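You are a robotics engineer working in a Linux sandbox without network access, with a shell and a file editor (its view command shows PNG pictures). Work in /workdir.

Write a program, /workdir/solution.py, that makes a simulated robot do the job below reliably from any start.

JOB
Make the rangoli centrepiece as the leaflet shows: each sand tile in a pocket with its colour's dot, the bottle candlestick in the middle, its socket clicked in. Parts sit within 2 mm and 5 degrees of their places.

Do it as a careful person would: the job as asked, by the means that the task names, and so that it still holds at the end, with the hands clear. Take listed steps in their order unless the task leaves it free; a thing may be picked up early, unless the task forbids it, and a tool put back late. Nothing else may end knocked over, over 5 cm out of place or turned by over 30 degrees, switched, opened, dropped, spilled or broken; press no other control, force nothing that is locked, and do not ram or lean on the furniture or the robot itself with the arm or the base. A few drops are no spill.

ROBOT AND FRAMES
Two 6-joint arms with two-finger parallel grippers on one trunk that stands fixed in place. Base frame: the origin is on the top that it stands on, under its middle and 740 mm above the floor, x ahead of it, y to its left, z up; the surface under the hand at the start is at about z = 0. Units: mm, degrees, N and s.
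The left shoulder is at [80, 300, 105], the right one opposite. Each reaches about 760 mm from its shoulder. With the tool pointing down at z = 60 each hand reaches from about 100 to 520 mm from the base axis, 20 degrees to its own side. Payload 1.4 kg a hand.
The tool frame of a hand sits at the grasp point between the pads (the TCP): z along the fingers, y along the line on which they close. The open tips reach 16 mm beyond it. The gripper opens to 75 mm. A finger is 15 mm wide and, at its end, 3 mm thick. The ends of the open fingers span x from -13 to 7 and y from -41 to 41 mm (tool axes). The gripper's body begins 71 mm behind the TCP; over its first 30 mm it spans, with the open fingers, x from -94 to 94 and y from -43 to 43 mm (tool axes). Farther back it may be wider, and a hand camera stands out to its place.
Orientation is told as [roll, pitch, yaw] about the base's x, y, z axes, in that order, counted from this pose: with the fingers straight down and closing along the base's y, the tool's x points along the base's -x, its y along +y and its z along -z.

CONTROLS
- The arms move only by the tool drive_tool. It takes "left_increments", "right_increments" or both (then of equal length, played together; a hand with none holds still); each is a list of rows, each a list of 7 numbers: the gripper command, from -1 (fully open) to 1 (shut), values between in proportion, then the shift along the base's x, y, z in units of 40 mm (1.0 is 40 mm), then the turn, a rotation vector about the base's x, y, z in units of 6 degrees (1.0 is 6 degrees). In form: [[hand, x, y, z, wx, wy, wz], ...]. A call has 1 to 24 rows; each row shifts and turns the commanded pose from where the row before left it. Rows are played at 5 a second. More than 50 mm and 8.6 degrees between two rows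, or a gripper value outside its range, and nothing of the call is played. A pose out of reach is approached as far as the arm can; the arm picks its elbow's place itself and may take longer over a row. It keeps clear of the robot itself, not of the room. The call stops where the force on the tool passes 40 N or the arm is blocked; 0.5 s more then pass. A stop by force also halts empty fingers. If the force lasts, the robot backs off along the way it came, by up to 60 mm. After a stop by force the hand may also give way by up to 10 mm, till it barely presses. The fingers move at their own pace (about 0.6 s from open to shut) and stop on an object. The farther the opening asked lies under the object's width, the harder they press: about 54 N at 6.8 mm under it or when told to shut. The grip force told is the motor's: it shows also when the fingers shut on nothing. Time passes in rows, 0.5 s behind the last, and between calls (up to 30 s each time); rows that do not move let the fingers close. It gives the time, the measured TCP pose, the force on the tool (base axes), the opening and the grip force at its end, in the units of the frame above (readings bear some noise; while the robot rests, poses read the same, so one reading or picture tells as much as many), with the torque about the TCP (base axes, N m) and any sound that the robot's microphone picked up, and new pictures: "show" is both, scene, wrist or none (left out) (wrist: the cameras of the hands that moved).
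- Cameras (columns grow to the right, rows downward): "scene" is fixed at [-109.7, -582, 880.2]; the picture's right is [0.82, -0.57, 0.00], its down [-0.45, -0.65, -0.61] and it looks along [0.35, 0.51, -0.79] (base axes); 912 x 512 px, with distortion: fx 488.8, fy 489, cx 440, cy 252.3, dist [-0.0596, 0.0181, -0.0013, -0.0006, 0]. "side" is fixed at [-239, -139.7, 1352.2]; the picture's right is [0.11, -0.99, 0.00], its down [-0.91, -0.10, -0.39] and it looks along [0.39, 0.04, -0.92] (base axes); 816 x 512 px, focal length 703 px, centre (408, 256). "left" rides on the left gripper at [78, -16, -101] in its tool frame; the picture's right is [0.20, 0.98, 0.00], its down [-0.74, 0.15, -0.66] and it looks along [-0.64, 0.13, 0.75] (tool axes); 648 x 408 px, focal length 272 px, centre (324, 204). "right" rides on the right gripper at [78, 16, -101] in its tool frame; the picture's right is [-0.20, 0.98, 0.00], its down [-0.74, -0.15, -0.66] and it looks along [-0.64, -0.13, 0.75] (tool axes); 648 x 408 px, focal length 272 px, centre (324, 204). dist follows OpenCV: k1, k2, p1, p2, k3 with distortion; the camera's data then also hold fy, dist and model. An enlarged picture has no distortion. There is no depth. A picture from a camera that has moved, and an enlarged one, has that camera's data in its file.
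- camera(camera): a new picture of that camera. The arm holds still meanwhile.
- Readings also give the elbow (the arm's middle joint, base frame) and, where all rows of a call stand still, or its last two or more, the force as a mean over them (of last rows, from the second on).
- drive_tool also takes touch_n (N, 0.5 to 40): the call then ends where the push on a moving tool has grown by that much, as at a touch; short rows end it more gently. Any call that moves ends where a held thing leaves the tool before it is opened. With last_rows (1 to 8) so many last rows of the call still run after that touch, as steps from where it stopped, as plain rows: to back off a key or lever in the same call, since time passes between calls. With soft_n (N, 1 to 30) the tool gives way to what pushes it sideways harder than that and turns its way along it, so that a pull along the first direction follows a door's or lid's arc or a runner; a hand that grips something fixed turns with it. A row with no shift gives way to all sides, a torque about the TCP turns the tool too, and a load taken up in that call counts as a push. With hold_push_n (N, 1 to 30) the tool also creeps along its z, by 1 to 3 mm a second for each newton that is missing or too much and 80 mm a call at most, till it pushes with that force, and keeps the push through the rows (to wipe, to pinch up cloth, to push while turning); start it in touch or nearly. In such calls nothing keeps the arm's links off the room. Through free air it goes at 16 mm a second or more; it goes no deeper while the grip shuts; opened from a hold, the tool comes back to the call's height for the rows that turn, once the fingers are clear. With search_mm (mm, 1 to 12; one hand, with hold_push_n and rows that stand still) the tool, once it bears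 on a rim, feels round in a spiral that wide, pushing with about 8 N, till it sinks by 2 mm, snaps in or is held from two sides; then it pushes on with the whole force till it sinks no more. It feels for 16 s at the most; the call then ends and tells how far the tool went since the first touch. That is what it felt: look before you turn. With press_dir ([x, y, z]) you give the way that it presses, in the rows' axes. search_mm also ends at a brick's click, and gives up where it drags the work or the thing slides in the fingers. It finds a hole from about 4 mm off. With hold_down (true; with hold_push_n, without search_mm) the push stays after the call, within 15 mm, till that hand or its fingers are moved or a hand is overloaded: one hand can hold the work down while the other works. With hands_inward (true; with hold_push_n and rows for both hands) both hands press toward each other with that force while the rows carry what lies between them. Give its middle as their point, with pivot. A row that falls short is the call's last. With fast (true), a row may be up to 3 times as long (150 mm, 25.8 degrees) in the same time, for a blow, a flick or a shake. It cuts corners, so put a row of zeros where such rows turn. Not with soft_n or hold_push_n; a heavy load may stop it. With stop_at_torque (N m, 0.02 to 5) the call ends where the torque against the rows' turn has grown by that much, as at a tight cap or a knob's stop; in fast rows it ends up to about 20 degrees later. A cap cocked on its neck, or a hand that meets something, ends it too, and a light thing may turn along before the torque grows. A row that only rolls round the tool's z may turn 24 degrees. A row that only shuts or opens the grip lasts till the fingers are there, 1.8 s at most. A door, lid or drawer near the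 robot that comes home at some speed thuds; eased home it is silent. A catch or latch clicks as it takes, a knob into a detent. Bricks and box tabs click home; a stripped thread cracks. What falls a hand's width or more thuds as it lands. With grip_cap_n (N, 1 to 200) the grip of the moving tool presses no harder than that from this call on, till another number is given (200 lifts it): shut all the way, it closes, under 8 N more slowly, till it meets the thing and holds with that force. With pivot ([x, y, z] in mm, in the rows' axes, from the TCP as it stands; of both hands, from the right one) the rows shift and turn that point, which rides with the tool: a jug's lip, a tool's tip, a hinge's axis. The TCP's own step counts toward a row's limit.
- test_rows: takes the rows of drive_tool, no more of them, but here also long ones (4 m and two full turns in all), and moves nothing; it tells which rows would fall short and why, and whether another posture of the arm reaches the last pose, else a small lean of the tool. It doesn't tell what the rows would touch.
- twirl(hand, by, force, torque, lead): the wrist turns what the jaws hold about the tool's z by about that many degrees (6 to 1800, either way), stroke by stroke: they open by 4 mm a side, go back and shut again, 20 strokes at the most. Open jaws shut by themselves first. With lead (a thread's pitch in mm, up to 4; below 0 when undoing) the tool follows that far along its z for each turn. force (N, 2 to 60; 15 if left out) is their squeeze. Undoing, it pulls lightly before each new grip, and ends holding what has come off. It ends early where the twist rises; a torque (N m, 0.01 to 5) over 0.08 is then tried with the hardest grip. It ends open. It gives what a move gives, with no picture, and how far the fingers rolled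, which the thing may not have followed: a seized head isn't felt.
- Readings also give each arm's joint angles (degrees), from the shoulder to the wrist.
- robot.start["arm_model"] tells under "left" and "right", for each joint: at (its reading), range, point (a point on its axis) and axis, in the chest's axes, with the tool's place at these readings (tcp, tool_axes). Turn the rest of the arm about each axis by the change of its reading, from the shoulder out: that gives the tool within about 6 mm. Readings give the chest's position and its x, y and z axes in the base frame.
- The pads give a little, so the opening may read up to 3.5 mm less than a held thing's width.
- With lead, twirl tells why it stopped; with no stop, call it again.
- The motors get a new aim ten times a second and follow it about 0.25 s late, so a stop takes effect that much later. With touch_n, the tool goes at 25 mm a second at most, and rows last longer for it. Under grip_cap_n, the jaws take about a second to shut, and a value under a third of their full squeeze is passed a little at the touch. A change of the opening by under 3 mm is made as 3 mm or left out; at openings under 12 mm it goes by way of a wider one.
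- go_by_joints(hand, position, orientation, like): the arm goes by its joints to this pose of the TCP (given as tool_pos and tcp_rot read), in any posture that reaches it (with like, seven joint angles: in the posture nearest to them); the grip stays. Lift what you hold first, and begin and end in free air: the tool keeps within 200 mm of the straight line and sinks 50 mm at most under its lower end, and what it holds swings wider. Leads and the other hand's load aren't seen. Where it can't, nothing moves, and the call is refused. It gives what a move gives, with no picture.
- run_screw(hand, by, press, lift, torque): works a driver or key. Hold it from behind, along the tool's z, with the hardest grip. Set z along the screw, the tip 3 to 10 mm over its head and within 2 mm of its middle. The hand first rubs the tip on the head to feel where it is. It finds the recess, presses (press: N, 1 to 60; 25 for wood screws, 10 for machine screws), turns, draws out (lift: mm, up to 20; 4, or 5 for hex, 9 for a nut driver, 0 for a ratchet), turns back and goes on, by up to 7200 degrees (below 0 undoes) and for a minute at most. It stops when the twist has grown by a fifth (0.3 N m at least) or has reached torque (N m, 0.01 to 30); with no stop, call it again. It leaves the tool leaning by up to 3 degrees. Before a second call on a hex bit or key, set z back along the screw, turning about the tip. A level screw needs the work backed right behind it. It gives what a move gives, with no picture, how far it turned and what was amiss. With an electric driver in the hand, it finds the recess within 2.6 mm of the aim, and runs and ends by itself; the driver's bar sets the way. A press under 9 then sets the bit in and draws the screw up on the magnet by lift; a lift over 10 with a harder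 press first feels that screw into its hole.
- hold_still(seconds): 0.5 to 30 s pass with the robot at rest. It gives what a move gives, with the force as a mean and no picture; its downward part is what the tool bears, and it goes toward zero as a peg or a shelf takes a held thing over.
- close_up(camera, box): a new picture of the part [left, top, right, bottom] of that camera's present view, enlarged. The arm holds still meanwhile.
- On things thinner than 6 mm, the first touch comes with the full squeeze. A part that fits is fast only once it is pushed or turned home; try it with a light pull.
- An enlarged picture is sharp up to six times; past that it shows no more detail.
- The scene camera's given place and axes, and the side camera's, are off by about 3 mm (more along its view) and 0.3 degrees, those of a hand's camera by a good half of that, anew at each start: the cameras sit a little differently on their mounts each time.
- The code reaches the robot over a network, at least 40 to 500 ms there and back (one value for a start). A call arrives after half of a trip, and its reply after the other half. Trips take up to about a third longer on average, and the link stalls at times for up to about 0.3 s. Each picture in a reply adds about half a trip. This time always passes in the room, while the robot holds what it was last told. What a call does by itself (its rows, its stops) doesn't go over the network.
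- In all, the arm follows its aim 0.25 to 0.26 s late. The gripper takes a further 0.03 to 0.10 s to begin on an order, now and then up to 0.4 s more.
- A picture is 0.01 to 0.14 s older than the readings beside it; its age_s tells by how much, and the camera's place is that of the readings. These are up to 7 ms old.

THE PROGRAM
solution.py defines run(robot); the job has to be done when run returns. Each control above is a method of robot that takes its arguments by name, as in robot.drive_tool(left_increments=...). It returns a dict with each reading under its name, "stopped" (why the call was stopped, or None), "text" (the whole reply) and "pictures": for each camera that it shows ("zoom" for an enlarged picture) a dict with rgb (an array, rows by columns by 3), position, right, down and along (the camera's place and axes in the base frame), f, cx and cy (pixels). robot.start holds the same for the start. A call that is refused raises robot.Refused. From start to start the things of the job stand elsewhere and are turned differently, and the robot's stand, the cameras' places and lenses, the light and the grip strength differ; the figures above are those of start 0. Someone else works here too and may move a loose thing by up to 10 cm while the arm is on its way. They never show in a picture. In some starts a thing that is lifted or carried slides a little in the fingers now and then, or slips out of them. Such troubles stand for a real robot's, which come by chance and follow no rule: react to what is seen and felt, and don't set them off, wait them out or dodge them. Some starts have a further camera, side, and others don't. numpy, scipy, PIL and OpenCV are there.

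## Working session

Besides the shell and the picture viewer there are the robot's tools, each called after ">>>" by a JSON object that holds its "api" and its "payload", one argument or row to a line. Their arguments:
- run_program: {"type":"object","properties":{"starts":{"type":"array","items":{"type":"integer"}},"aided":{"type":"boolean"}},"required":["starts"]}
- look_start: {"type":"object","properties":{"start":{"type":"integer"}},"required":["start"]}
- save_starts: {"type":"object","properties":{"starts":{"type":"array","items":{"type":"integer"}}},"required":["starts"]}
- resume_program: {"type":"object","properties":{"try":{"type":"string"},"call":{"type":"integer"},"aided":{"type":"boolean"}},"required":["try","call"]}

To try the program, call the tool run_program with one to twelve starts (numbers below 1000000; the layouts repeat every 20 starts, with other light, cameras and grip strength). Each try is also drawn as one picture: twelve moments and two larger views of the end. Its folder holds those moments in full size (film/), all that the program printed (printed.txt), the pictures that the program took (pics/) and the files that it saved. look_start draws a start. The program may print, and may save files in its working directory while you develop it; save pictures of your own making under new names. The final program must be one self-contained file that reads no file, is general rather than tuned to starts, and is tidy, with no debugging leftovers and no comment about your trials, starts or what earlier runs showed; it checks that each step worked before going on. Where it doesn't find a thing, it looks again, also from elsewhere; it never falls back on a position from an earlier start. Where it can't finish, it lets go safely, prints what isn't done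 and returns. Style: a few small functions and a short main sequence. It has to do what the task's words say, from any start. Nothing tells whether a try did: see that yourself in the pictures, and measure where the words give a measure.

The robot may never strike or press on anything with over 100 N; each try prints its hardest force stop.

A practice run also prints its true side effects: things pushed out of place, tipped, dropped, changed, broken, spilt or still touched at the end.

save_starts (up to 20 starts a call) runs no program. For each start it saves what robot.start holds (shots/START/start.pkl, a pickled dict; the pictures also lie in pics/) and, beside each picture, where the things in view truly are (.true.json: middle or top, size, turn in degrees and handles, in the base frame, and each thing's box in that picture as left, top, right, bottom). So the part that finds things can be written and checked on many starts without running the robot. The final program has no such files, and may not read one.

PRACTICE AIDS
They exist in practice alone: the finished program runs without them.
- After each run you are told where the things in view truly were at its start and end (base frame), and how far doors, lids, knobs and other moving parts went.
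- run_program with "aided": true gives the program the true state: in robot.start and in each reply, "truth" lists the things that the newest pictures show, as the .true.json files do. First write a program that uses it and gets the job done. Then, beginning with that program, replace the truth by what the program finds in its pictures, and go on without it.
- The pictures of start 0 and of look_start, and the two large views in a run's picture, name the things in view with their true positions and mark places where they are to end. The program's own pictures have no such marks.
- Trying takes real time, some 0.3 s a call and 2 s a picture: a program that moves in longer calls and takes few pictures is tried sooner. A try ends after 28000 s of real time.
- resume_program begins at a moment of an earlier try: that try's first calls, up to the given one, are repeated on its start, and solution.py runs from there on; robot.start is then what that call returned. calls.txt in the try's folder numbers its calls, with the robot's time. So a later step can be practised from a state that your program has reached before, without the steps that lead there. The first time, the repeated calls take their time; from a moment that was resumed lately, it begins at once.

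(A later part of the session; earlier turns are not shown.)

>>> {"api": "run_program", "payload": {
  "starts": [4012,10000,10001,10002,10004,10005,10006,10007,10008,10009,10010,10011]
}}

```text
start 4012: the program ran to its end; ended at 1360 s after 644 calls; force stops 0; side effects: none; picture: runs/042_start4012/film.png
truly, at the start (base frame, mm): rangoli slate middle [275.0, -105.0, 10.0], turned -90.0 degrees; red petal tile middle [298.0, 202.0, 15.0], turned -136.0 degrees; yellow petal tile middle [149.0, 3.0, 9.0], turned -108.0 degrees; red petal tile middle [372.0, 223.0, 15.0], turned -99.0 degrees; yellow petal tile middle [237.0, 94.0, 15.0], turned 136.0 degrees; red petal tile middle [303.0, 283.0, 15.0], turned 8.0 degrees; yellow petal tile middle [392.0, 108.0, 15.0], turned -9.0 degrees; blue diamond tile middle [305.0, 99.0, 15.0], turned 30.0 degrees; white diamond tile middle [443.0, 19.0, 9.0], turned 27.0 degrees; blue diamond tile middle [430.0, 174.0, 15.0], turned -52.0 degrees; white diamond tile middle [428.0, 231.0, 15.0], turned -143.0 degrees; blue diamond tile middle [223.0, 163.0, 15.0], turned 131.0 degrees; white diamond tile middle [438.0, 285.0, 15.0], turned -92.0 degrees; striped stubby bottle middle [304.0, -336.0, 81.0], turned -84.0 degrees; orange neck ring middle [435.0, -312.0, 6.0], turned 157.0 degrees; drip dish middle [222.0, -459.0, 12.0], turned 99.0 degrees
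truly, at the end (base frame, mm): rangoli slate middle [275.0, -105.0, 10.0], turned -90.0 degrees; red petal tile middle [240.0, -44.0, 23.0], turned 120.0 degrees; yellow petal tile middle [205.0, -105.0, 23.0], turned -180.0 degrees; red petal tile middle [345.0, -105.0, 23.0], turned 0.0 degrees; yellow petal tile middle [310.0, -44.0, 23.0], turned 60.0 degrees; red petal tile middle [240.0, -166.0, 23.0], turned -120.0 degrees; yellow petal tile middle [310.0, -166.0, 23.0], turned -60.0 degrees; blue diamond tile middle [357.0, -57.0, 23.0], turned 30.0 degrees; white diamond tile middle [275.0, -10.0, 23.0], turned 90.0 degrees; blue diamond tile middle [275.0, -200.0, 23.0], turned -90.0 degrees; white diamond tile middle [358.0, -152.0, 23.0], turned 149.0 degrees; blue diamond tile middle [192.0, -57.0, 23.0], turned 150.0 degrees; white diamond tile middle [193.0, -153.0, 23.0], turned -150.0 degrees; striped stubby bottle middle [275.0, -105.0, 89.0], turned -41.0 degrees; orange neck ring middle [274.0, -107.0, 128.0], turned -161.0 degrees; drip dish middle [275.0, -105.0, 174.0], turned -158.0 degrees
Trouble: the candle does not go into its place

start 10000: the program ran to its end; ended at 1146 s after 565 calls; force stops 0; side effects: none; picture: runs/042_start10000/film.png
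truly, at the start (base frame, mm): rangoli slate middle [241.0, -96.0, 10.0], turned 93.0 degrees; red petal tile middle [257.0, 219.0, 15.0], turned -8.0 degrees; yellow petal tile middle [336.0, 154.0, 15.0], turned 28.0 degrees; red petal tile middle [441.0, 219.0, 15.0], turned 9.0 degrees; yellow petal tile middle [288.0, 96.0, 15.0], turned -10.0 degrees; red petal tile middle [320.0, 281.0, 15.0], turned -29.0 degrees; yellow petal tile middle [441.0, 103.0, 15.0], turned -8.0 degrees; blue diamond tile middle [362.0, 92.0, 15.0], turned 179.0 degrees; white diamond tile middle [189.0, 199.0, 9.0], turned 113.0 degrees; blue diamond tile middle [441.0, 161.0, 15.0], turned 6.0 degrees; white diamond tile middle [257.0, 161.0, 15.0], turned 3.0 degrees; blue diamond tile middle [179.0, 269.0, 9.0], turned -105.0 degrees; white diamond tile middle [419.0, 271.0, 15.0], turned -8.0 degrees; striped stubby bottle middle [344.0, -362.0, 81.0], turned -106.0 degrees; orange neck ring middle [471.0, -424.0, 6.0], turned -1.0 degrees; drip dish middle [224.0, -480.0, 12.0], turned 138.0 degrees
truly, at the end (base frame, mm): rangoli slate middle [241.0, -96.0, 10.0], turned 93.0 degrees; red petal tile middle [273.0, -34.0, 23.0], turned 63.0 degrees; yellow petal tile middle [311.0, -92.0, 23.0], turned 3.0 degrees; red petal tile middle [280.0, -155.0, 23.0], turned -56.0 degrees; yellow petal tile middle [203.0, -38.0, 23.0], turned 123.0 degrees; red petal tile middle [172.0, -100.0, 23.0], turned -177.0 degrees; yellow petal tile middle [210.0, -159.0, 23.0], turned -117.0 degrees; blue diamond tile middle [326.0, -140.0, 23.0], turned 153.0 degrees; white diamond tile middle [246.0, -192.0, 23.0], turned -86.0 degrees; blue diamond tile middle [236.0, -2.0,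 23.0], turned -87.0 degrees; white diamond tile middle [321.0, -45.0, 23.0], turned -147.0 degrees; blue diamond tile middle [162.0, -148.0, 23.0], turned -147.0 degrees; white diamond tile middle [156.0, -54.0, 23.0], turned -27.0 degrees; striped stubby bottle middle [242.0, -97.0, 89.0], turned -41.0 degrees; orange neck ring middle [242.0, -97.0, 128.0], turned 64.0 degrees; drip dish middle [242.0, -96.0, 174.0], turned -158.0 degrees

start 10001: the program ran to its end; ended at 1051 s after 595 calls; force stops 0; side effects: none; picture: runs/042_start10001/film.png
truly, at the start (base frame, mm): rangoli slate middle [244.0, -106.0, 10.0], turned 88.0 degrees; red petal tile middle [180.0, 122.0, 9.0], turned -98.0 degrees; yellow petal tile middle [349.0, 161.0, 15.0], turned 172.0 degrees; red petal tile middle [441.0, 219.0, 15.0], turned 9.0 degrees; yellow petal tile middle [266.0, 115.0, 15.0], turned 127.0 degrees; red petal tile middle [349.0, 277.0, 15.0], turned 9.0 degrees; yellow petal tile middle [412.0, 92.0, 15.0], turned -124.0 degrees; blue diamond tile middle [339.0, 78.0, 15.0], turned -173.0 degrees; white diamond tile middle [257.0, 277.0, 15.0], turned 6.0 degrees; blue diamond tile middle [470.0, 7.0, 9.0], turned 100.0 degrees; white diamond tile middle [194.0, 193.0, 9.0], turned 60.0 degrees; blue diamond tile middle [349.0, 219.0, 15.0], turned 6.0 degrees; white diamond tile middle [441.0, 277.0, 15.0], turned -4.0 degrees; striped stubby bottle middle [497.0, -390.0, 75.0], turned -123.0 degrees; orange neck ring middle [266.0, -357.0, 12.0], turned 23.0 degrees; drip dish middle [230.0, -464.0, 12.0], turned -165.0 degrees
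truly, at the end (base frame, mm): rangoli slate middle [244.0, -106.0, 10.0], turned 88.0 degrees; red petal tile middle [276.0, -168.0, 23.0], turned -62.0 degrees; yellow petal tile middle [207.0, -166.0, 23.0], turned -123.0 degrees; red petal tile middle [281.0, -47.0, 23.0], turned 58.0 degrees; yellow petal tile middle [211.0, -44.0, 23.0], turned 118.0 degrees; red petal tile middle [174.0, -103.0, 23.0], turned 178.0 degrees; yellow petal tile middle [314.0, -109.0, 23.0], turned -2.0 degrees; blue diamond tile middle [325.0, -157.0, 23.0], turned 149.0 degrees; white diamond tile middle [164.0, -56.0, 23.0], turned -32.0 degrees; blue diamond tile middle [160.0, -151.0, 23.0], turned 28.0 degrees; white diamond tile middle [240.0, -201.0, 23.0], turned -92.0 degrees; blue diamond tile middle [248.0, -11.0, 23.0], turned -92.0 degrees; white diamond tile middle [328.0, -62.0, 23.0], turned 27.0 degrees; striped stubby bottle middle [245.0, -106.0, 89.0], turned -66.0 degrees; orange neck ring middle [245.0, -107.0, 128.0], turned 109.0 degrees; drip dish middle [245.0, -106.0, 174.0], turned -123.0 degrees
Trouble: something has been moved
Trouble: the yellow petal is not where it was

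start 10002: the program ran to its end; ended at 1323 s after 703 calls; force stops 0; side effects: none; picture: runs/042_start10002/film.png
truly, at the start (base frame, mm): rangoli slate middle [369.0, -57.0, 10.0], turned 85.0 degrees; red petal tile middle [264.0, 263.0, 15.0], turned -8.0 degrees; yellow petal tile middle [356.0, 204.0, 15.0], turned 172.0 degrees; red petal tile middle [448.0, 261.0, 15.0], turned 9.0 degrees; yellow petal tile middle [264.0, 147.0, 15.0], turned 176.0 degrees; red petal tile middle [357.0, 320.0, 15.0], turned 9.0 degrees; yellow petal tile middle [448.0, 145.0, 15.0], turned -8.0 degrees; blue diamond tile middle [194.0, 65.0, 9.0], turned 86.0 degrees; white diamond tile middle [265.0, 321.0, 15.0], turned 6.0 degrees; blue diamond tile middle [448.0, 203.0, 15.0], turned 6.0 degrees; white diamond tile middle [201.0, 177.0, 9.0], turned 119.0 degrees; blue diamond tile middle [356.0, 262.0, 15.0], turned 6.0 degrees; white diamond tile middle [449.0, 319.0, 15.0], turned -4.0 degrees; striped stubby bottle middle [425.0, -287.0, 81.0], turned -90.0 degrees; orange neck ring middle [324.0, -277.0, 12.0], turned -21.0 degrees; drip dish middle [304.0, -401.0, 12.0], turned -90.0 degrees
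truly, at the end (base frame, mm): rangoli slate middle [369.0, -57.0, 10.0], turned 85.0 degrees; red petal tile middle [409.0, 1.0, 23.0], turned 55.0 degrees; yellow petal tile middle [339.0, 7.0, 23.0], turned 115.0 degrees; red petal tile middle [399.0, -121.0, 23.0], turned -65.0 degrees; yellow petal tile middle [328.0, -114.0, 23.0], turned -125.0 degrees; red petal tile middle [299.0, -51.0, 23.0], turned 175.0 degrees; yellow petal tile middle [439.0, -63.0, 23.0], turned -5.0 degrees; blue diamond tile middle [283.0, -97.0, 23.0], turned 25.0 degrees; white diamond tile middle [291.0, -2.0, 23.0], turned -35.0 degrees; blue diamond tile middle [447.0, -112.0, 23.0], turned -35.0 degrees; white diamond tile middle [360.0, -151.0, 23.0], turned 86.0 degrees; blue diamond tile middle [377.0, 37.0, 23.0], turned 85.0 degrees; white diamond tile middle [456.0, -17.0, 23.0], turned 25.0 degrees; striped stubby bottle middle [370.0, -57.0, 89.0], turned -50.0 degrees; orange neck ring middle [370.0, -57.0, 128.0], turned -26.0 degrees; drip dish middle [370.0, -57.0, 174.0], turned 26.0 degrees
Trouble: the white diamond is not where it was

start 10004: the program ran to its end; ended at 1044 s after 586 calls; force stops 0; side effects: none; picture: runs/042_start10004/film.png
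truly, at the start (base frame, mm): rangoli slate middle [269.0, -104.0, 10.0], turned -86.0 degrees; red petal tile middle [257.0, 214.0, 15.0], turned -4.0 degrees; yellow petal tile middle [353.0, 162.0, 15.0], turned 176.0 degrees; red petal tile middle [441.0, 226.0, 15.0], turned 13.0 degrees; yellow petal tile middle [265.0, 98.0, 15.0], turned 180.0 degrees; red petal tile middle [345.0, 278.0, 15.0], turned 13.0 degrees; yellow petal tile middle [448.0, 110.0, 15.0], turned -4.0 degrees; blue diamond tile middle [357.0, 104.0, 15.0], turned 7.0 degrees; white diamond tile middle [253.0, 272.0, 15.0], turned 10.0 degrees; blue diamond tile middle [515.0, 279.0, 9.0], turned 58.0 degrees; white diamond tile middle [261.0, 156.0, 15.0], turned 7.0 degrees; blue diamond tile middle [349.0, 220.0, 15.0], turned 10.0 degrees; white diamond tile middle [437.0, 284.0, 15.0], turned 0.0 degrees; striped stubby bottle middle [498.0, -389.0, 75.0], turned 41.0 degrees; orange neck ring middle [371.0, -342.0, 12.0], turned 1.0 degrees; drip dish middle [335.0, -439.0, 12.0], turned 38.0 degrees
truly, at the end (base frame, mm): rangoli slate middle [269.0, -104.0, 10.0], turned -86.0 degrees; red petal tile middle [339.0, -99.0, 23.0], turned 4.0 degrees; yellow petal tile middle [300.0, -40.0, 23.0], turned 64.0 degrees; red petal tile middle [230.0, -45.0, 23.0], turned 124.0 degrees; yellow petal tile middle [199.0, -108.0, 23.0], turned -176.0 degrees; red petal tile middle [238.0, -167.0, 23.0], turned -116.0 degrees; yellow petal tile middle [308.0, -162.0, 23.0], turned -56.0 degrees; blue diamond tile middle [349.0, -50.0, 23.0], turned 34.0 degrees; white diamond tile middle [354.0, -145.0, 23.0], turned 153.0 degrees; blue diamond tile middle [275.0, -198.0, 23.0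], turned -87.0 degrees; white diamond tile middle [263.0, -9.0, 23.0], turned -86.0 degrees; blue diamond tile middle [184.0, -62.0, 23.0], turned -26.0 degrees; white diamond tile middle [190.0, -157.0, 23.0], turned 34.0 degrees; striped stubby bottle middle [269.0, -104.0, 89.0], turned 107.0 degrees; orange neck ring middle [269.0, -104.0, 128.0], turned 50.0 degrees; drip dish middle [269.0, -104.0, 174.0], turned 118.0 degrees
Trouble: the blue diamond is not where it was

start 10005: the program ran to its end; ended at 1346 s after 683 calls; force stops 0; side effects: none; picture: runs/042_start10005/film.png
truly, at the start (base frame, mm): rangoli slate middle [342.0, -46.0, 10.0], turned -90.0 degrees; red petal tile middle [257.0, 269.0, 15.0], turned -8.0 degrees; yellow petal tile middle [265.0, 332.0, 15.0], turned 83.0 degrees; red petal tile middle [458.0, 308.0, 15.0], turned -54.0 degrees; yellow petal tile middle [257.0, 153.0, 15.0], turned 176.0 degrees; red petal tile middle [363.0, 325.0, 15.0], turned 99.0 degrees; yellow petal tile middle [441.0, 153.0, 15.0], turned -8.0 degrees; blue diamond tile middle [349.0, 153.0, 15.0], turned 3.0 degrees; white diamond tile middle [191.0, 231.0, 9.0], turned -122.0 degrees; blue diamond tile middle [441.0, 211.0, 15.0], turned 6.0 degrees; white diamond tile middle [175.0, 166.0, 9.0], turned -76.0 degrees; blue diamond tile middle [349.0, 269.0, 15.0], turned 6.0 degrees; white diamond tile middle [519.0, 199.0, 9.0], turned 91.0 degrees; striped stubby bottle middle [345.0, -267.0, 81.0], turned -71.0 degrees; orange neck ring middle [228.0, -316.0, 12.0], turned 61.0 degrees; drip dish middle [277.0, -422.0, 12.0], turned 138.0 degrees
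truly, at the end (base frame, mm): rangoli slate middle [342.0, -46.0, 10.0], turned -90.0 degrees; red petal tile middle [307.0, -106.0, 23.0], turned -120.0 degrees; yellow petal tile middle [377.0, 16.0, 23.0], turned 60.0 degrees; red petal tile middle [412.0, -46.0, 23.0], turned 0.0 degrees; yellow petal tile middle [272.0, -45.0, 23.0], turned -180.0 degrees; red petal tile middle [307.0, 15.0, 23.0], turned 120.0 degrees; yellow petal tile middle [377.0, -107.0, 23.0], turned -60.0 degrees; blue diamond tile middle [342.0, -140.0, 23.0], turned -90.0 degrees; white diamond tile middle [424.0, -94.0, 23.0], turned 150.0 degrees; blue diamond tile middle [423.0, 2.0, 23.0], turned 30.0 degrees; white diamond tile middle [342.0, 50.0, 23.0], turned -90.0 degrees; blue diamond tile middle [259.0, 2.0, 23.0], turned -30.0 degrees; white diamond tile middle [260.0, -93.0, 23.0], turned 30.0 degrees; striped stubby bottle middle [342.0, -46.0, 89.0], turned -26.0 degrees; orange neck ring middle [342.0, -46.0, 128.0], turned 150.0 degrees; drip dish middle [342.0, -45.0, 174.0], turned -58.0 degrees
Trouble: something has been moved

start 10006: the program ran to its end; ended at 1336 s after 686 calls; force stops 0; side effects: none; picture: runs/042_start10006/film.png
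truly, at the start (base frame, mm): rangoli slate middle [288.0, -57.0, 10.0], turned -96.0 degrees; red petal tile middle [259.0, 264.0, 15.0], turned -10.0 degrees; yellow petal tile middle [338.0, 190.0, 15.0], turned 6.0 degrees; red petal tile middle [443.0, 258.0, 15.0], turned 7.0 degrees; yellow petal tile middle [255.0, 148.0, 15.0], turned 174.0 degrees; red petal tile middle [353.0, 319.0, 15.0], turned 7.0 degrees; yellow petal tile middle [457.0, 124.0, 15.0], turned 6.0 degrees; blue diamond tile middle [332.0, 128.0, 15.0], turned 148.0 degrees; white diamond tile middle [261.0, 322.0, 15.0], turned 4.0 degrees; blue diamond tile middle [441.0, 200.0, 15.0], turned 4.0 degrees; white diamond tile middle [257.0, 206.0, 15.0], turned 1.0 degrees; blue diamond tile middle [351.0, 261.0, 15.0], turned 4.0 degrees; white diamond tile middle [445.0, 316.0, 15.0], turned -6.0 degrees; striped stubby bottle middle [341.0, -342.0, 81.0], turned 90.0 degrees; orange neck ring middle [245.0, -301.0, 12.0], turned -33.0 degrees; drip dish middle [473.0, -371.0, 6.0], turned 128.0 degrees
truly, at the end (base frame, mm): rangoli slate middle [225.0, -76.0, 10.0], turned -97.0 degrees; red petal tile middle [197.0, -11.0, 23.0], turned 113.0 degrees; yellow petal tile middle [253.0, -139.0, 23.0], turned -67.0 degrees; red petal tile middle [183.0, -132.0, 23.0], turned -127.0 degrees; yellow petal tile middle [267.0, -20.0, 23.0], turned 53.0 degrees; red petal tile middle [295.0, -83.0, 23.0], turned -7.0 degrees; yellow petal tile middle [156.0, -67.0, 23.0], turned 173.0 degrees; blue diamond tile middle [214.0, -170.0, 23.0], turned 83.0 degrees; white diamond tile middle [237.0, 19.0, 23.0], turned -97.0 degrees; blue diamond tile middle [313.0, -38.0, 23.0],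 turned 23.0 degrees; white diamond tile middle [138.0, -113.0, 23.0], turned 24.0 degrees; blue diamond tile middle [149.0, -18.0, 23.0], turned -36.0 degrees; white diamond tile middle [301.0, -132.0, 23.0], turned -37.0 degrees; striped stubby bottle middle [226.0, -76.0, 89.0], turned 156.0 degrees; orange neck ring middle [226.0, -76.0, 128.0], turned 48.0 degrees; drip dish middle [226.0, -76.0, 174.0], turned -166.0 degrees
Trouble: the slate has not stood still

start 10007: the program ran to its end; ended at 1071 s after 569 calls; force stops 0; side effects: none; picture: runs/042_start10007/film.png
truly, at the start (base frame, mm): rangoli slate middle [322.0, -228.0, 10.0], turned -89.0 degrees; red petal tile middle [257.0, 119.0, 15.0], turned -8.0 degrees; yellow petal tile middle [349.0, 61.0, 15.0], turned 172.0 degrees; red petal tile middle [441.0, 119.0, 15.0], turned 9.0 degrees; yellow petal tile middle [238.0, -19.0, 15.0], turned 174.0 degrees; red petal tile middle [349.0, 177.0, 15.0], turned 9.0 degrees; yellow petal tile middle [441.0, 3.0, 15.0], turned -8.0 degrees; blue diamond tile middle [349.0, 3.0, 15.0], turned 3.0 degrees; white diamond tile middle [257.0, 177.0, 15.0], turned 6.0 degrees; blue diamond tile middle [486.0, -75.0, 9.0], turned 133.0 degrees; white diamond tile middle [264.0, 36.0, 15.0], turned 120.0 degrees; blue diamond tile middle [349.0, 119.0, 15.0], turned 6.0 degrees; white diamond tile middle [441.0, 177.0, 15.0], turned -4.0 degrees; striped stubby bottle middle [516.0, -509.0, 75.0], turned -118.0 degrees; orange neck ring middle [233.0, -486.0, 12.0], turned 133.0 degrees; drip dish middle [250.0, -586.0, 12.0], turned -92.0 degrees
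truly, at the end (base frame, mm): rangoli slate middle [322.0, -228.0, 10.0], turned -89.0 degrees; red petal tile middle [288.0, -290.0, 23.0], turned -119.0 degrees; yellow petal tile middle [356.0, -168.0, 23.0], turned 60.0 degrees; red petal tile middle [392.0, -227.0, 23.0], turned 1.0 degrees; yellow petal tile middle [252.0, -229.0, 23.0], turned -180.0 degrees; red petal tile middle [286.0, -168.0, 23.0], turned 120.0 degrees; yellow petal tile middle [358.0, -288.0, 23.0], turned -59.0 degrees; blue diamond tile middle [323.0, -323.0, 23.0], turned -89.0 degrees; white diamond tile middle [241.0, -277.0, 23.0], turned 31.0 degrees; blue diamond tile middle [404.0, -180.0, 23.0], turned -150.0 degrees; white diamond tile middle [404.0, -275.0, 23.0], turned -29.0 degrees; blue diamond tile middle [239.0, -181.0, 23.0], turned -29.0 degrees; white diamond tile middle [320.0, -133.0, 23.0], turned -89.0 degrees; striped stubby bottle middle [322.0, -228.0, 89.0], turned -71.0 degrees; orange neck ring middle [322.0, -228.0, 128.0], turned 165.0 degrees; drip dish middle [323.0, -228.0, 174.0], turned -61.0 degrees

start 10008: the program ran to its end; ended at 1145 s after 520 calls; force stops 0; side effects: none; picture: runs/042_start10008/film.png
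truly, at the start (base frame, mm): rangoli slate middle [275.0, -218.0, 10.0], turned 87.0 degrees; red petal tile middle [257.0, 119.0, 15.0], turned -8.0 degrees; yellow petal tile middle [349.0, 61.0, 15.0], turned 172.0 degrees; red petal tile middle [447.0, 140.0, 15.0], turned 89.0 degrees; yellow petal tile middle [265.0, 10.0, 15.0], turned 22.0 degrees; red petal tile middle [337.0, 134.0, 15.0], turned -83.0 degrees; yellow petal tile middle [427.0, -2.0, 15.0], turned 75.0 degrees; blue diamond tile middle [473.0, -100.0, 9.0], turned -174.0 degrees; white diamond tile middle [235.0, 181.0, 15.0], turned 94.0 degrees; blue diamond tile middle [441.0, 61.0, 15.0], turned 6.0 degrees; white diamond tile middle [257.0, 61.0, 15.0], turned 3.0 degrees; blue diamond tile middle [347.0, 9.0, 15.0], turned 29.0 degrees; white diamond tile middle [144.0, 84.0, 9.0], turned -103.0 degrees; striped stubby bottle middle [379.0, -501.0, 81.0], turned -24.0 degrees; orange neck ring middle [262.0, -458.0, 12.0], turned -92.0 degrees; drip dish middle [303.0, -587.0, 12.0], turned -75.0 degrees
truly, at the end (base frame, mm): rangoli slate middle [275.0, -218.0, 10.0], turned 87.0 degrees; red petal tile middle [314.0, -160.0, 23.0], turned 57.0 degrees; yellow petal tile middle [236.0, -277.0, 23.0], turned -123.0 degrees; red petal tile middle [307.0, -281.0, 23.0], turned -64.0 degrees; yellow petal tile middle [345.0, -222.0, 23.0], turned -3.0 degrees; red petal tile middle [206.0, -214.0, 23.0], turned 177.0 degrees; yellow petal tile middle [244.0, -156.0, 23.0], turned 117.0 degrees; blue diamond tile middle [355.0, -271.0, 23.0], turned 147.0 degrees; white diamond tile middle [270.0, -313.0, 23.0], turned 86.0 degrees; blue diamond tile middle [190.0, -260.0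, 23.0], turned -153.0 degrees; white diamond tile middle [196.0, -166.0, 23.0], turned -33.0 degrees; blue diamond tile middle [281.0, -124.0, 23.0], turned 86.0 degrees; white diamond tile middle [361.0, -176.0, 23.0], turned -154.0 degrees; striped stubby bottle middle [276.0, -219.0, 89.0], turned 32.0 degrees; orange neck ring middle [276.0, -219.0, 128.0], turned 11.0 degrees; drip dish middle [276.0, -218.0, 174.0], turned 10.0 degrees

start 10009: the program ran to its end; ended at 974 s after 575 calls; force stops 0; side effects: none; picture: runs/042_start10009/film.png
truly, at the start (base frame, mm): rangoli slate middle [290.0, -115.0, 10.0], turned -87.0 degrees; red petal tile middle [238.0, 224.0, 15.0], turned -22.0 degrees; yellow petal tile middle [349.0, 161.0, 15.0], turned 172.0 degrees; red petal tile middle [467.0, 212.0, 15.0], turned 136.0 degrees; yellow petal tile middle [257.0, 103.0, 15.0], turned 176.0 degrees; red petal tile middle [349.0, 277.0, 15.0], turned 9.0 degrees; yellow petal tile middle [430.0, 96.0, 15.0], turned 35.0 degrees; blue diamond tile middle [349.0, 103.0, 15.0], turned 3.0 degrees; white diamond tile middle [257.0, 277.0, 15.0], turned 6.0 degrees; blue diamond tile middle [471.0, -2.0, 9.0], turned 147.0 degrees; white diamond tile middle [257.0, 161.0, 15.0], turned 3.0 degrees; blue diamond tile middle [321.0, 216.0, 15.0], turned 54.0 degrees; white diamond tile middle [441.0, 277.0, 15.0], turned -4.0 degrees; striped stubby bottle middle [387.0, -409.0, 81.0], turned -28.0 degrees; orange neck ring middle [223.0, -379.0, 12.0], turned -26.0 degrees; drip dish middle [294.0, -480.0, 12.0], turned -179.0 degrees
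truly, at the end (base frame, mm): rangoli slate middle [290.0, -115.0, 10.0], turned -87.0 degrees; red petal tile middle [258.0, -177.0, 23.0], turned -117.0 degrees; yellow petal tile middle [221.0, -118.0, 23.0], turned -177.0 degrees; red petal tile middle [252.0, -56.0, 23.0], turned 123.0 degrees; yellow petal tile middle [322.0, -53.0, 23.0], turned 63.0 degrees; red petal tile middle [360.0, -111.0, 23.0], turned 3.0 degrees; yellow petal tile middle [328.0, -174.0, 23.0], turned -57.0 degrees; blue diamond tile middle [206.0, -72.0, 23.0], turned -27.0 degrees; white diamond tile middle [285.0, -20.0, 23.0], turned -87.0 degrees; blue diamond tile middle [295.0, -210.0, 23.0], turned 93.0 degrees; white diamond tile middle [375.0, -158.0, 23.0], turned -27.0 degrees; blue diamond tile middle [369.0, -63.0, 23.0], turned -147.0 degrees; white diamond tile middle [210.0, -166.0, 23.0], turned -147.0 degrees; striped stubby bottle middle [290.0, -115.0, 89.0], turned 22.0 degrees; orange neck ring middle [291.0, -115.0, 128.0], turned -8.0 degrees; drip dish middle [291.0, -115.0, 174.0], turned -100.0 degrees
Trouble: something has been moved

start 10010: the program ran to its end; ended at 1341 s after 677 calls; force stops 0; side effects: none; picture: runs/042_start10010/film.png
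truly, at the start (base frame, mm): rangoli slate middle [266.0, -120.0, 10.0], turned 4.0 degrees; red petal tile middle [263.0, 264.0, 15.0], turned -45.0 degrees; yellow petal tile middle [321.0, 169.0, 15.0], turned 19.0 degrees; red petal tile middle [454.0, -6.0, 9.0], turned 34.0 degrees; yellow petal tile middle [257.0, 103.0, 15.0], turned 176.0 degrees; red petal tile middle [349.0, 277.0, 15.0], turned 9.0 degrees; yellow petal tile middle [418.0, 97.0, 15.0], turned 135.0 degrees; blue diamond tile middle [317.0, 93.0, 15.0], turned 102.0 degrees; white diamond tile middle [478.0, 212.0, 15.0], turned 132.0 degrees; blue diamond tile middle [441.0, 161.0, 15.0], turned 6.0 degrees; white diamond tile middle [190.0, 248.0, 9.0], turned 93.0 degrees; blue diamond tile middle [349.0, 219.0, 15.0], turned 6.0 degrees; white diamond tile middle [441.0, 277.0, 15.0], turned -4.0 degrees; striped stubby bottle middle [369.0, -364.0, 81.0], turned -99.0 degrees; orange neck ring middle [222.0, -322.0, 12.0], turned -93.0 degrees; drip dish middle [306.0, -472.0, 12.0], turned 90.0 degrees
truly, at the end (base frame, mm): rangoli slate middle [266.0, -120.0, 10.0], turned 4.0 degrees; red petal tile middle [208.0, -158.0, 23.0], turned -146.0 degrees; yellow petal tile middle [272.0, -189.0, 23.0], turned -86.0 degrees; red petal tile middle [329.0, -150.0, 23.0], turned -26.0 degrees; yellow petal tile middle [204.0, -89.0, 23.0], turned 154.0 degrees; red petal tile middle [262.0, -49.0, 23.0], turned 94.0 degrees; yellow petal tile middle [325.0, -80.0, 23.0], turned 34.0 degrees; blue diamond tile middle [225.0, -205.0, 23.0], turned 64.0 degrees; white diamond tile middle [172.0, -126.0, 23.0], turned 4.0 degrees; blue diamond tile middle [361.0, -113.0, 23.0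], turned 4.0 degrees; white diamond tile middle [320.0, -199.0, 23.0], turned 124.0 degrees; blue diamond tile middle [213.0, -40.0, 23.0], turned -56.0 degrees; white diamond tile middle [308.0, -34.0, 23.0], turned -116.0 degrees; striped stubby bottle middle [267.0, -120.0, 89.0], turned -48.0 degrees; orange neck ring middle [269.0, -119.0, 128.0], turned -135.0 degrees; drip dish middle [268.0, -120.0, 174.0], turned 170.0 degrees
Trouble: something has been moved

start 10011: the program ran to its end; ended at 1141 s after 614 calls; force stops 0; side effects: none; picture: runs/042_start10011/film.png
truly, at the start (base frame, mm): rangoli slate middle [227.0, -99.0, 10.0], turned -91.0 degrees; red petal tile middle [215.0, 222.0, 15.0], turned -10.0 degrees; yellow petal tile middle [305.0, 161.0, 15.0], turned 170.0 degrees; red petal tile middle [399.0, 215.0, 15.0], turned 7.0 degrees; yellow petal tile middle [217.0, 128.0, 15.0], turned 47.0 degrees; red petal tile middle [309.0, 277.0, 15.0], turned 7.0 degrees; yellow petal tile middle [422.0, 81.0, 15.0], turned 11.0 degrees; blue diamond tile middle [332.0, 108.0, 15.0], turned 33.0 degrees; white diamond tile middle [217.0, 280.0, 15.0], turned 4.0 degrees; blue diamond tile middle [371.0, 167.0, 15.0], turned -163.0 degrees; white diamond tile middle [141.0, 170.0, 9.0], turned -96.0 degrees; blue diamond tile middle [307.0, 219.0, 15.0], turned 4.0 degrees; white diamond tile middle [401.0, 273.0, 15.0], turned -6.0 degrees; striped stubby bottle middle [309.0, -346.0, 81.0], turned -91.0 degrees; orange neck ring middle [157.0, -345.0, 12.0], turned 165.0 degrees; drip dish middle [232.0, -476.0, 12.0], turned 52.0 degrees
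truly, at the end (base frame, mm): rangoli slate middle [227.0, -99.0, 10.0], turned -91.0 degrees; red petal tile middle [194.0, -38.0, 23.0], turned 119.0 degrees; yellow petal tile middle [158.0, -98.0, 23.0], turned 179.0 degrees; red petal tile middle [297.0, -101.0, 23.0], turned -1.0 degrees; yellow petal tile middle [263.0, -40.0, 23.0], turned 59.0 degrees; red petal tile middle [191.0, -159.0, 23.0], turned -121.0 degrees; yellow petal tile middle [261.0, -161.0, 23.0], turned -61.0 degrees; blue diamond tile middle [225.0, -194.0, 23.0], turned -91.0 degrees; white diamond tile middle [144.0, -145.0, 23.0], turned -151.0 degrees; blue diamond tile middle [146.0, -49.0, 23.0], turned 149.0 degrees; white diamond tile middle [309.0, -149.0, 23.0], turned -31.0 degrees; blue diamond tile middle [311.0, -54.0, 23.0], turned 29.0 degrees; white diamond tile middle [230.0, -4.0, 23.0], turned -91.0 degrees; striped stubby bottle middle [228.0, -99.0, 89.0], turned -31.0 degrees; orange neck ring middle [229.0, -99.0, 128.0], turned 120.0 degrees; drip dish middle [228.0, -99.0, 174.0], turned 172.0 degrees
```

```bash
cd /workdir; cat dev/finals.py; python dev/finals.py 042; for d in runs/042_*; do echo $d; cat $d/printed.txt | head -20; done
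```

```text
import glob,sys,os,cv2,numpy as np
ims=[]
for r in sorted(glob.glob(f'/workdir/runs/{sys.argv[1]}_*')):
    z=sorted(glob.glob(r+'/pics/*_zoom.png'),key=lambda f:int(os.path.basename(f).split('_')[0]))
    w=[f for f in sorted(glob.glob(r+'/pics/*.png'),key=lambda f:int(os.path.basename(f).split('_')[0])) if 'zoom' not in f]
    last=cv2.imread(sorted(glob.glob(r+'/film/*.png'))[-1])
    a=cv2.resize(cv2.imread(w[-1]),(400,252),interpolation=cv2.INTER_AREA);b=cv2.resize(cv2.imread(z[-1]),(400,252),interpolation=cv2.INTER_AREA)
    h,W=last.shape[:2];c=last[int(h*.25):int(h*.75),int(W*.33):int(W*.61)];c=cv2.resize(c,(200,252),interpolation=cv2.INTER_CUBIC)
    im=np.hstack([a,b,c]);cv2.putText(im,r.split('start')[-1],(5,20),0,.7,(255,255,0),2);ims.append(im)
while len(ims)%2: ims.append(ims[0]*0)
cv2.imwrite('/workdir/v/a.png',np.vstack([np.hstack(ims[k:k+2]) for k in range(0,len(ims),2)]))
runs/042_start10000
runs/042_start10001
Trouble: something has been moved
Trouble: the yellow petal is not where it was
runs/042_start10002
Trouble: the white diamond is not where it was
runs/042_start10004
Trouble: the blue diamond is not where it was
runs/042_start10005
Trouble: something has been moved
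runs/042_start10006
Trouble: the slate has not stood still
runs/042_start10007
runs/042_start10008
runs/042_start10009
Trouble: something has been moved
runs/042_start10010
Trouble: something has been moved
runs/042_start10011
runs/042_start4012
Trouble: the candle does not go into its place
```

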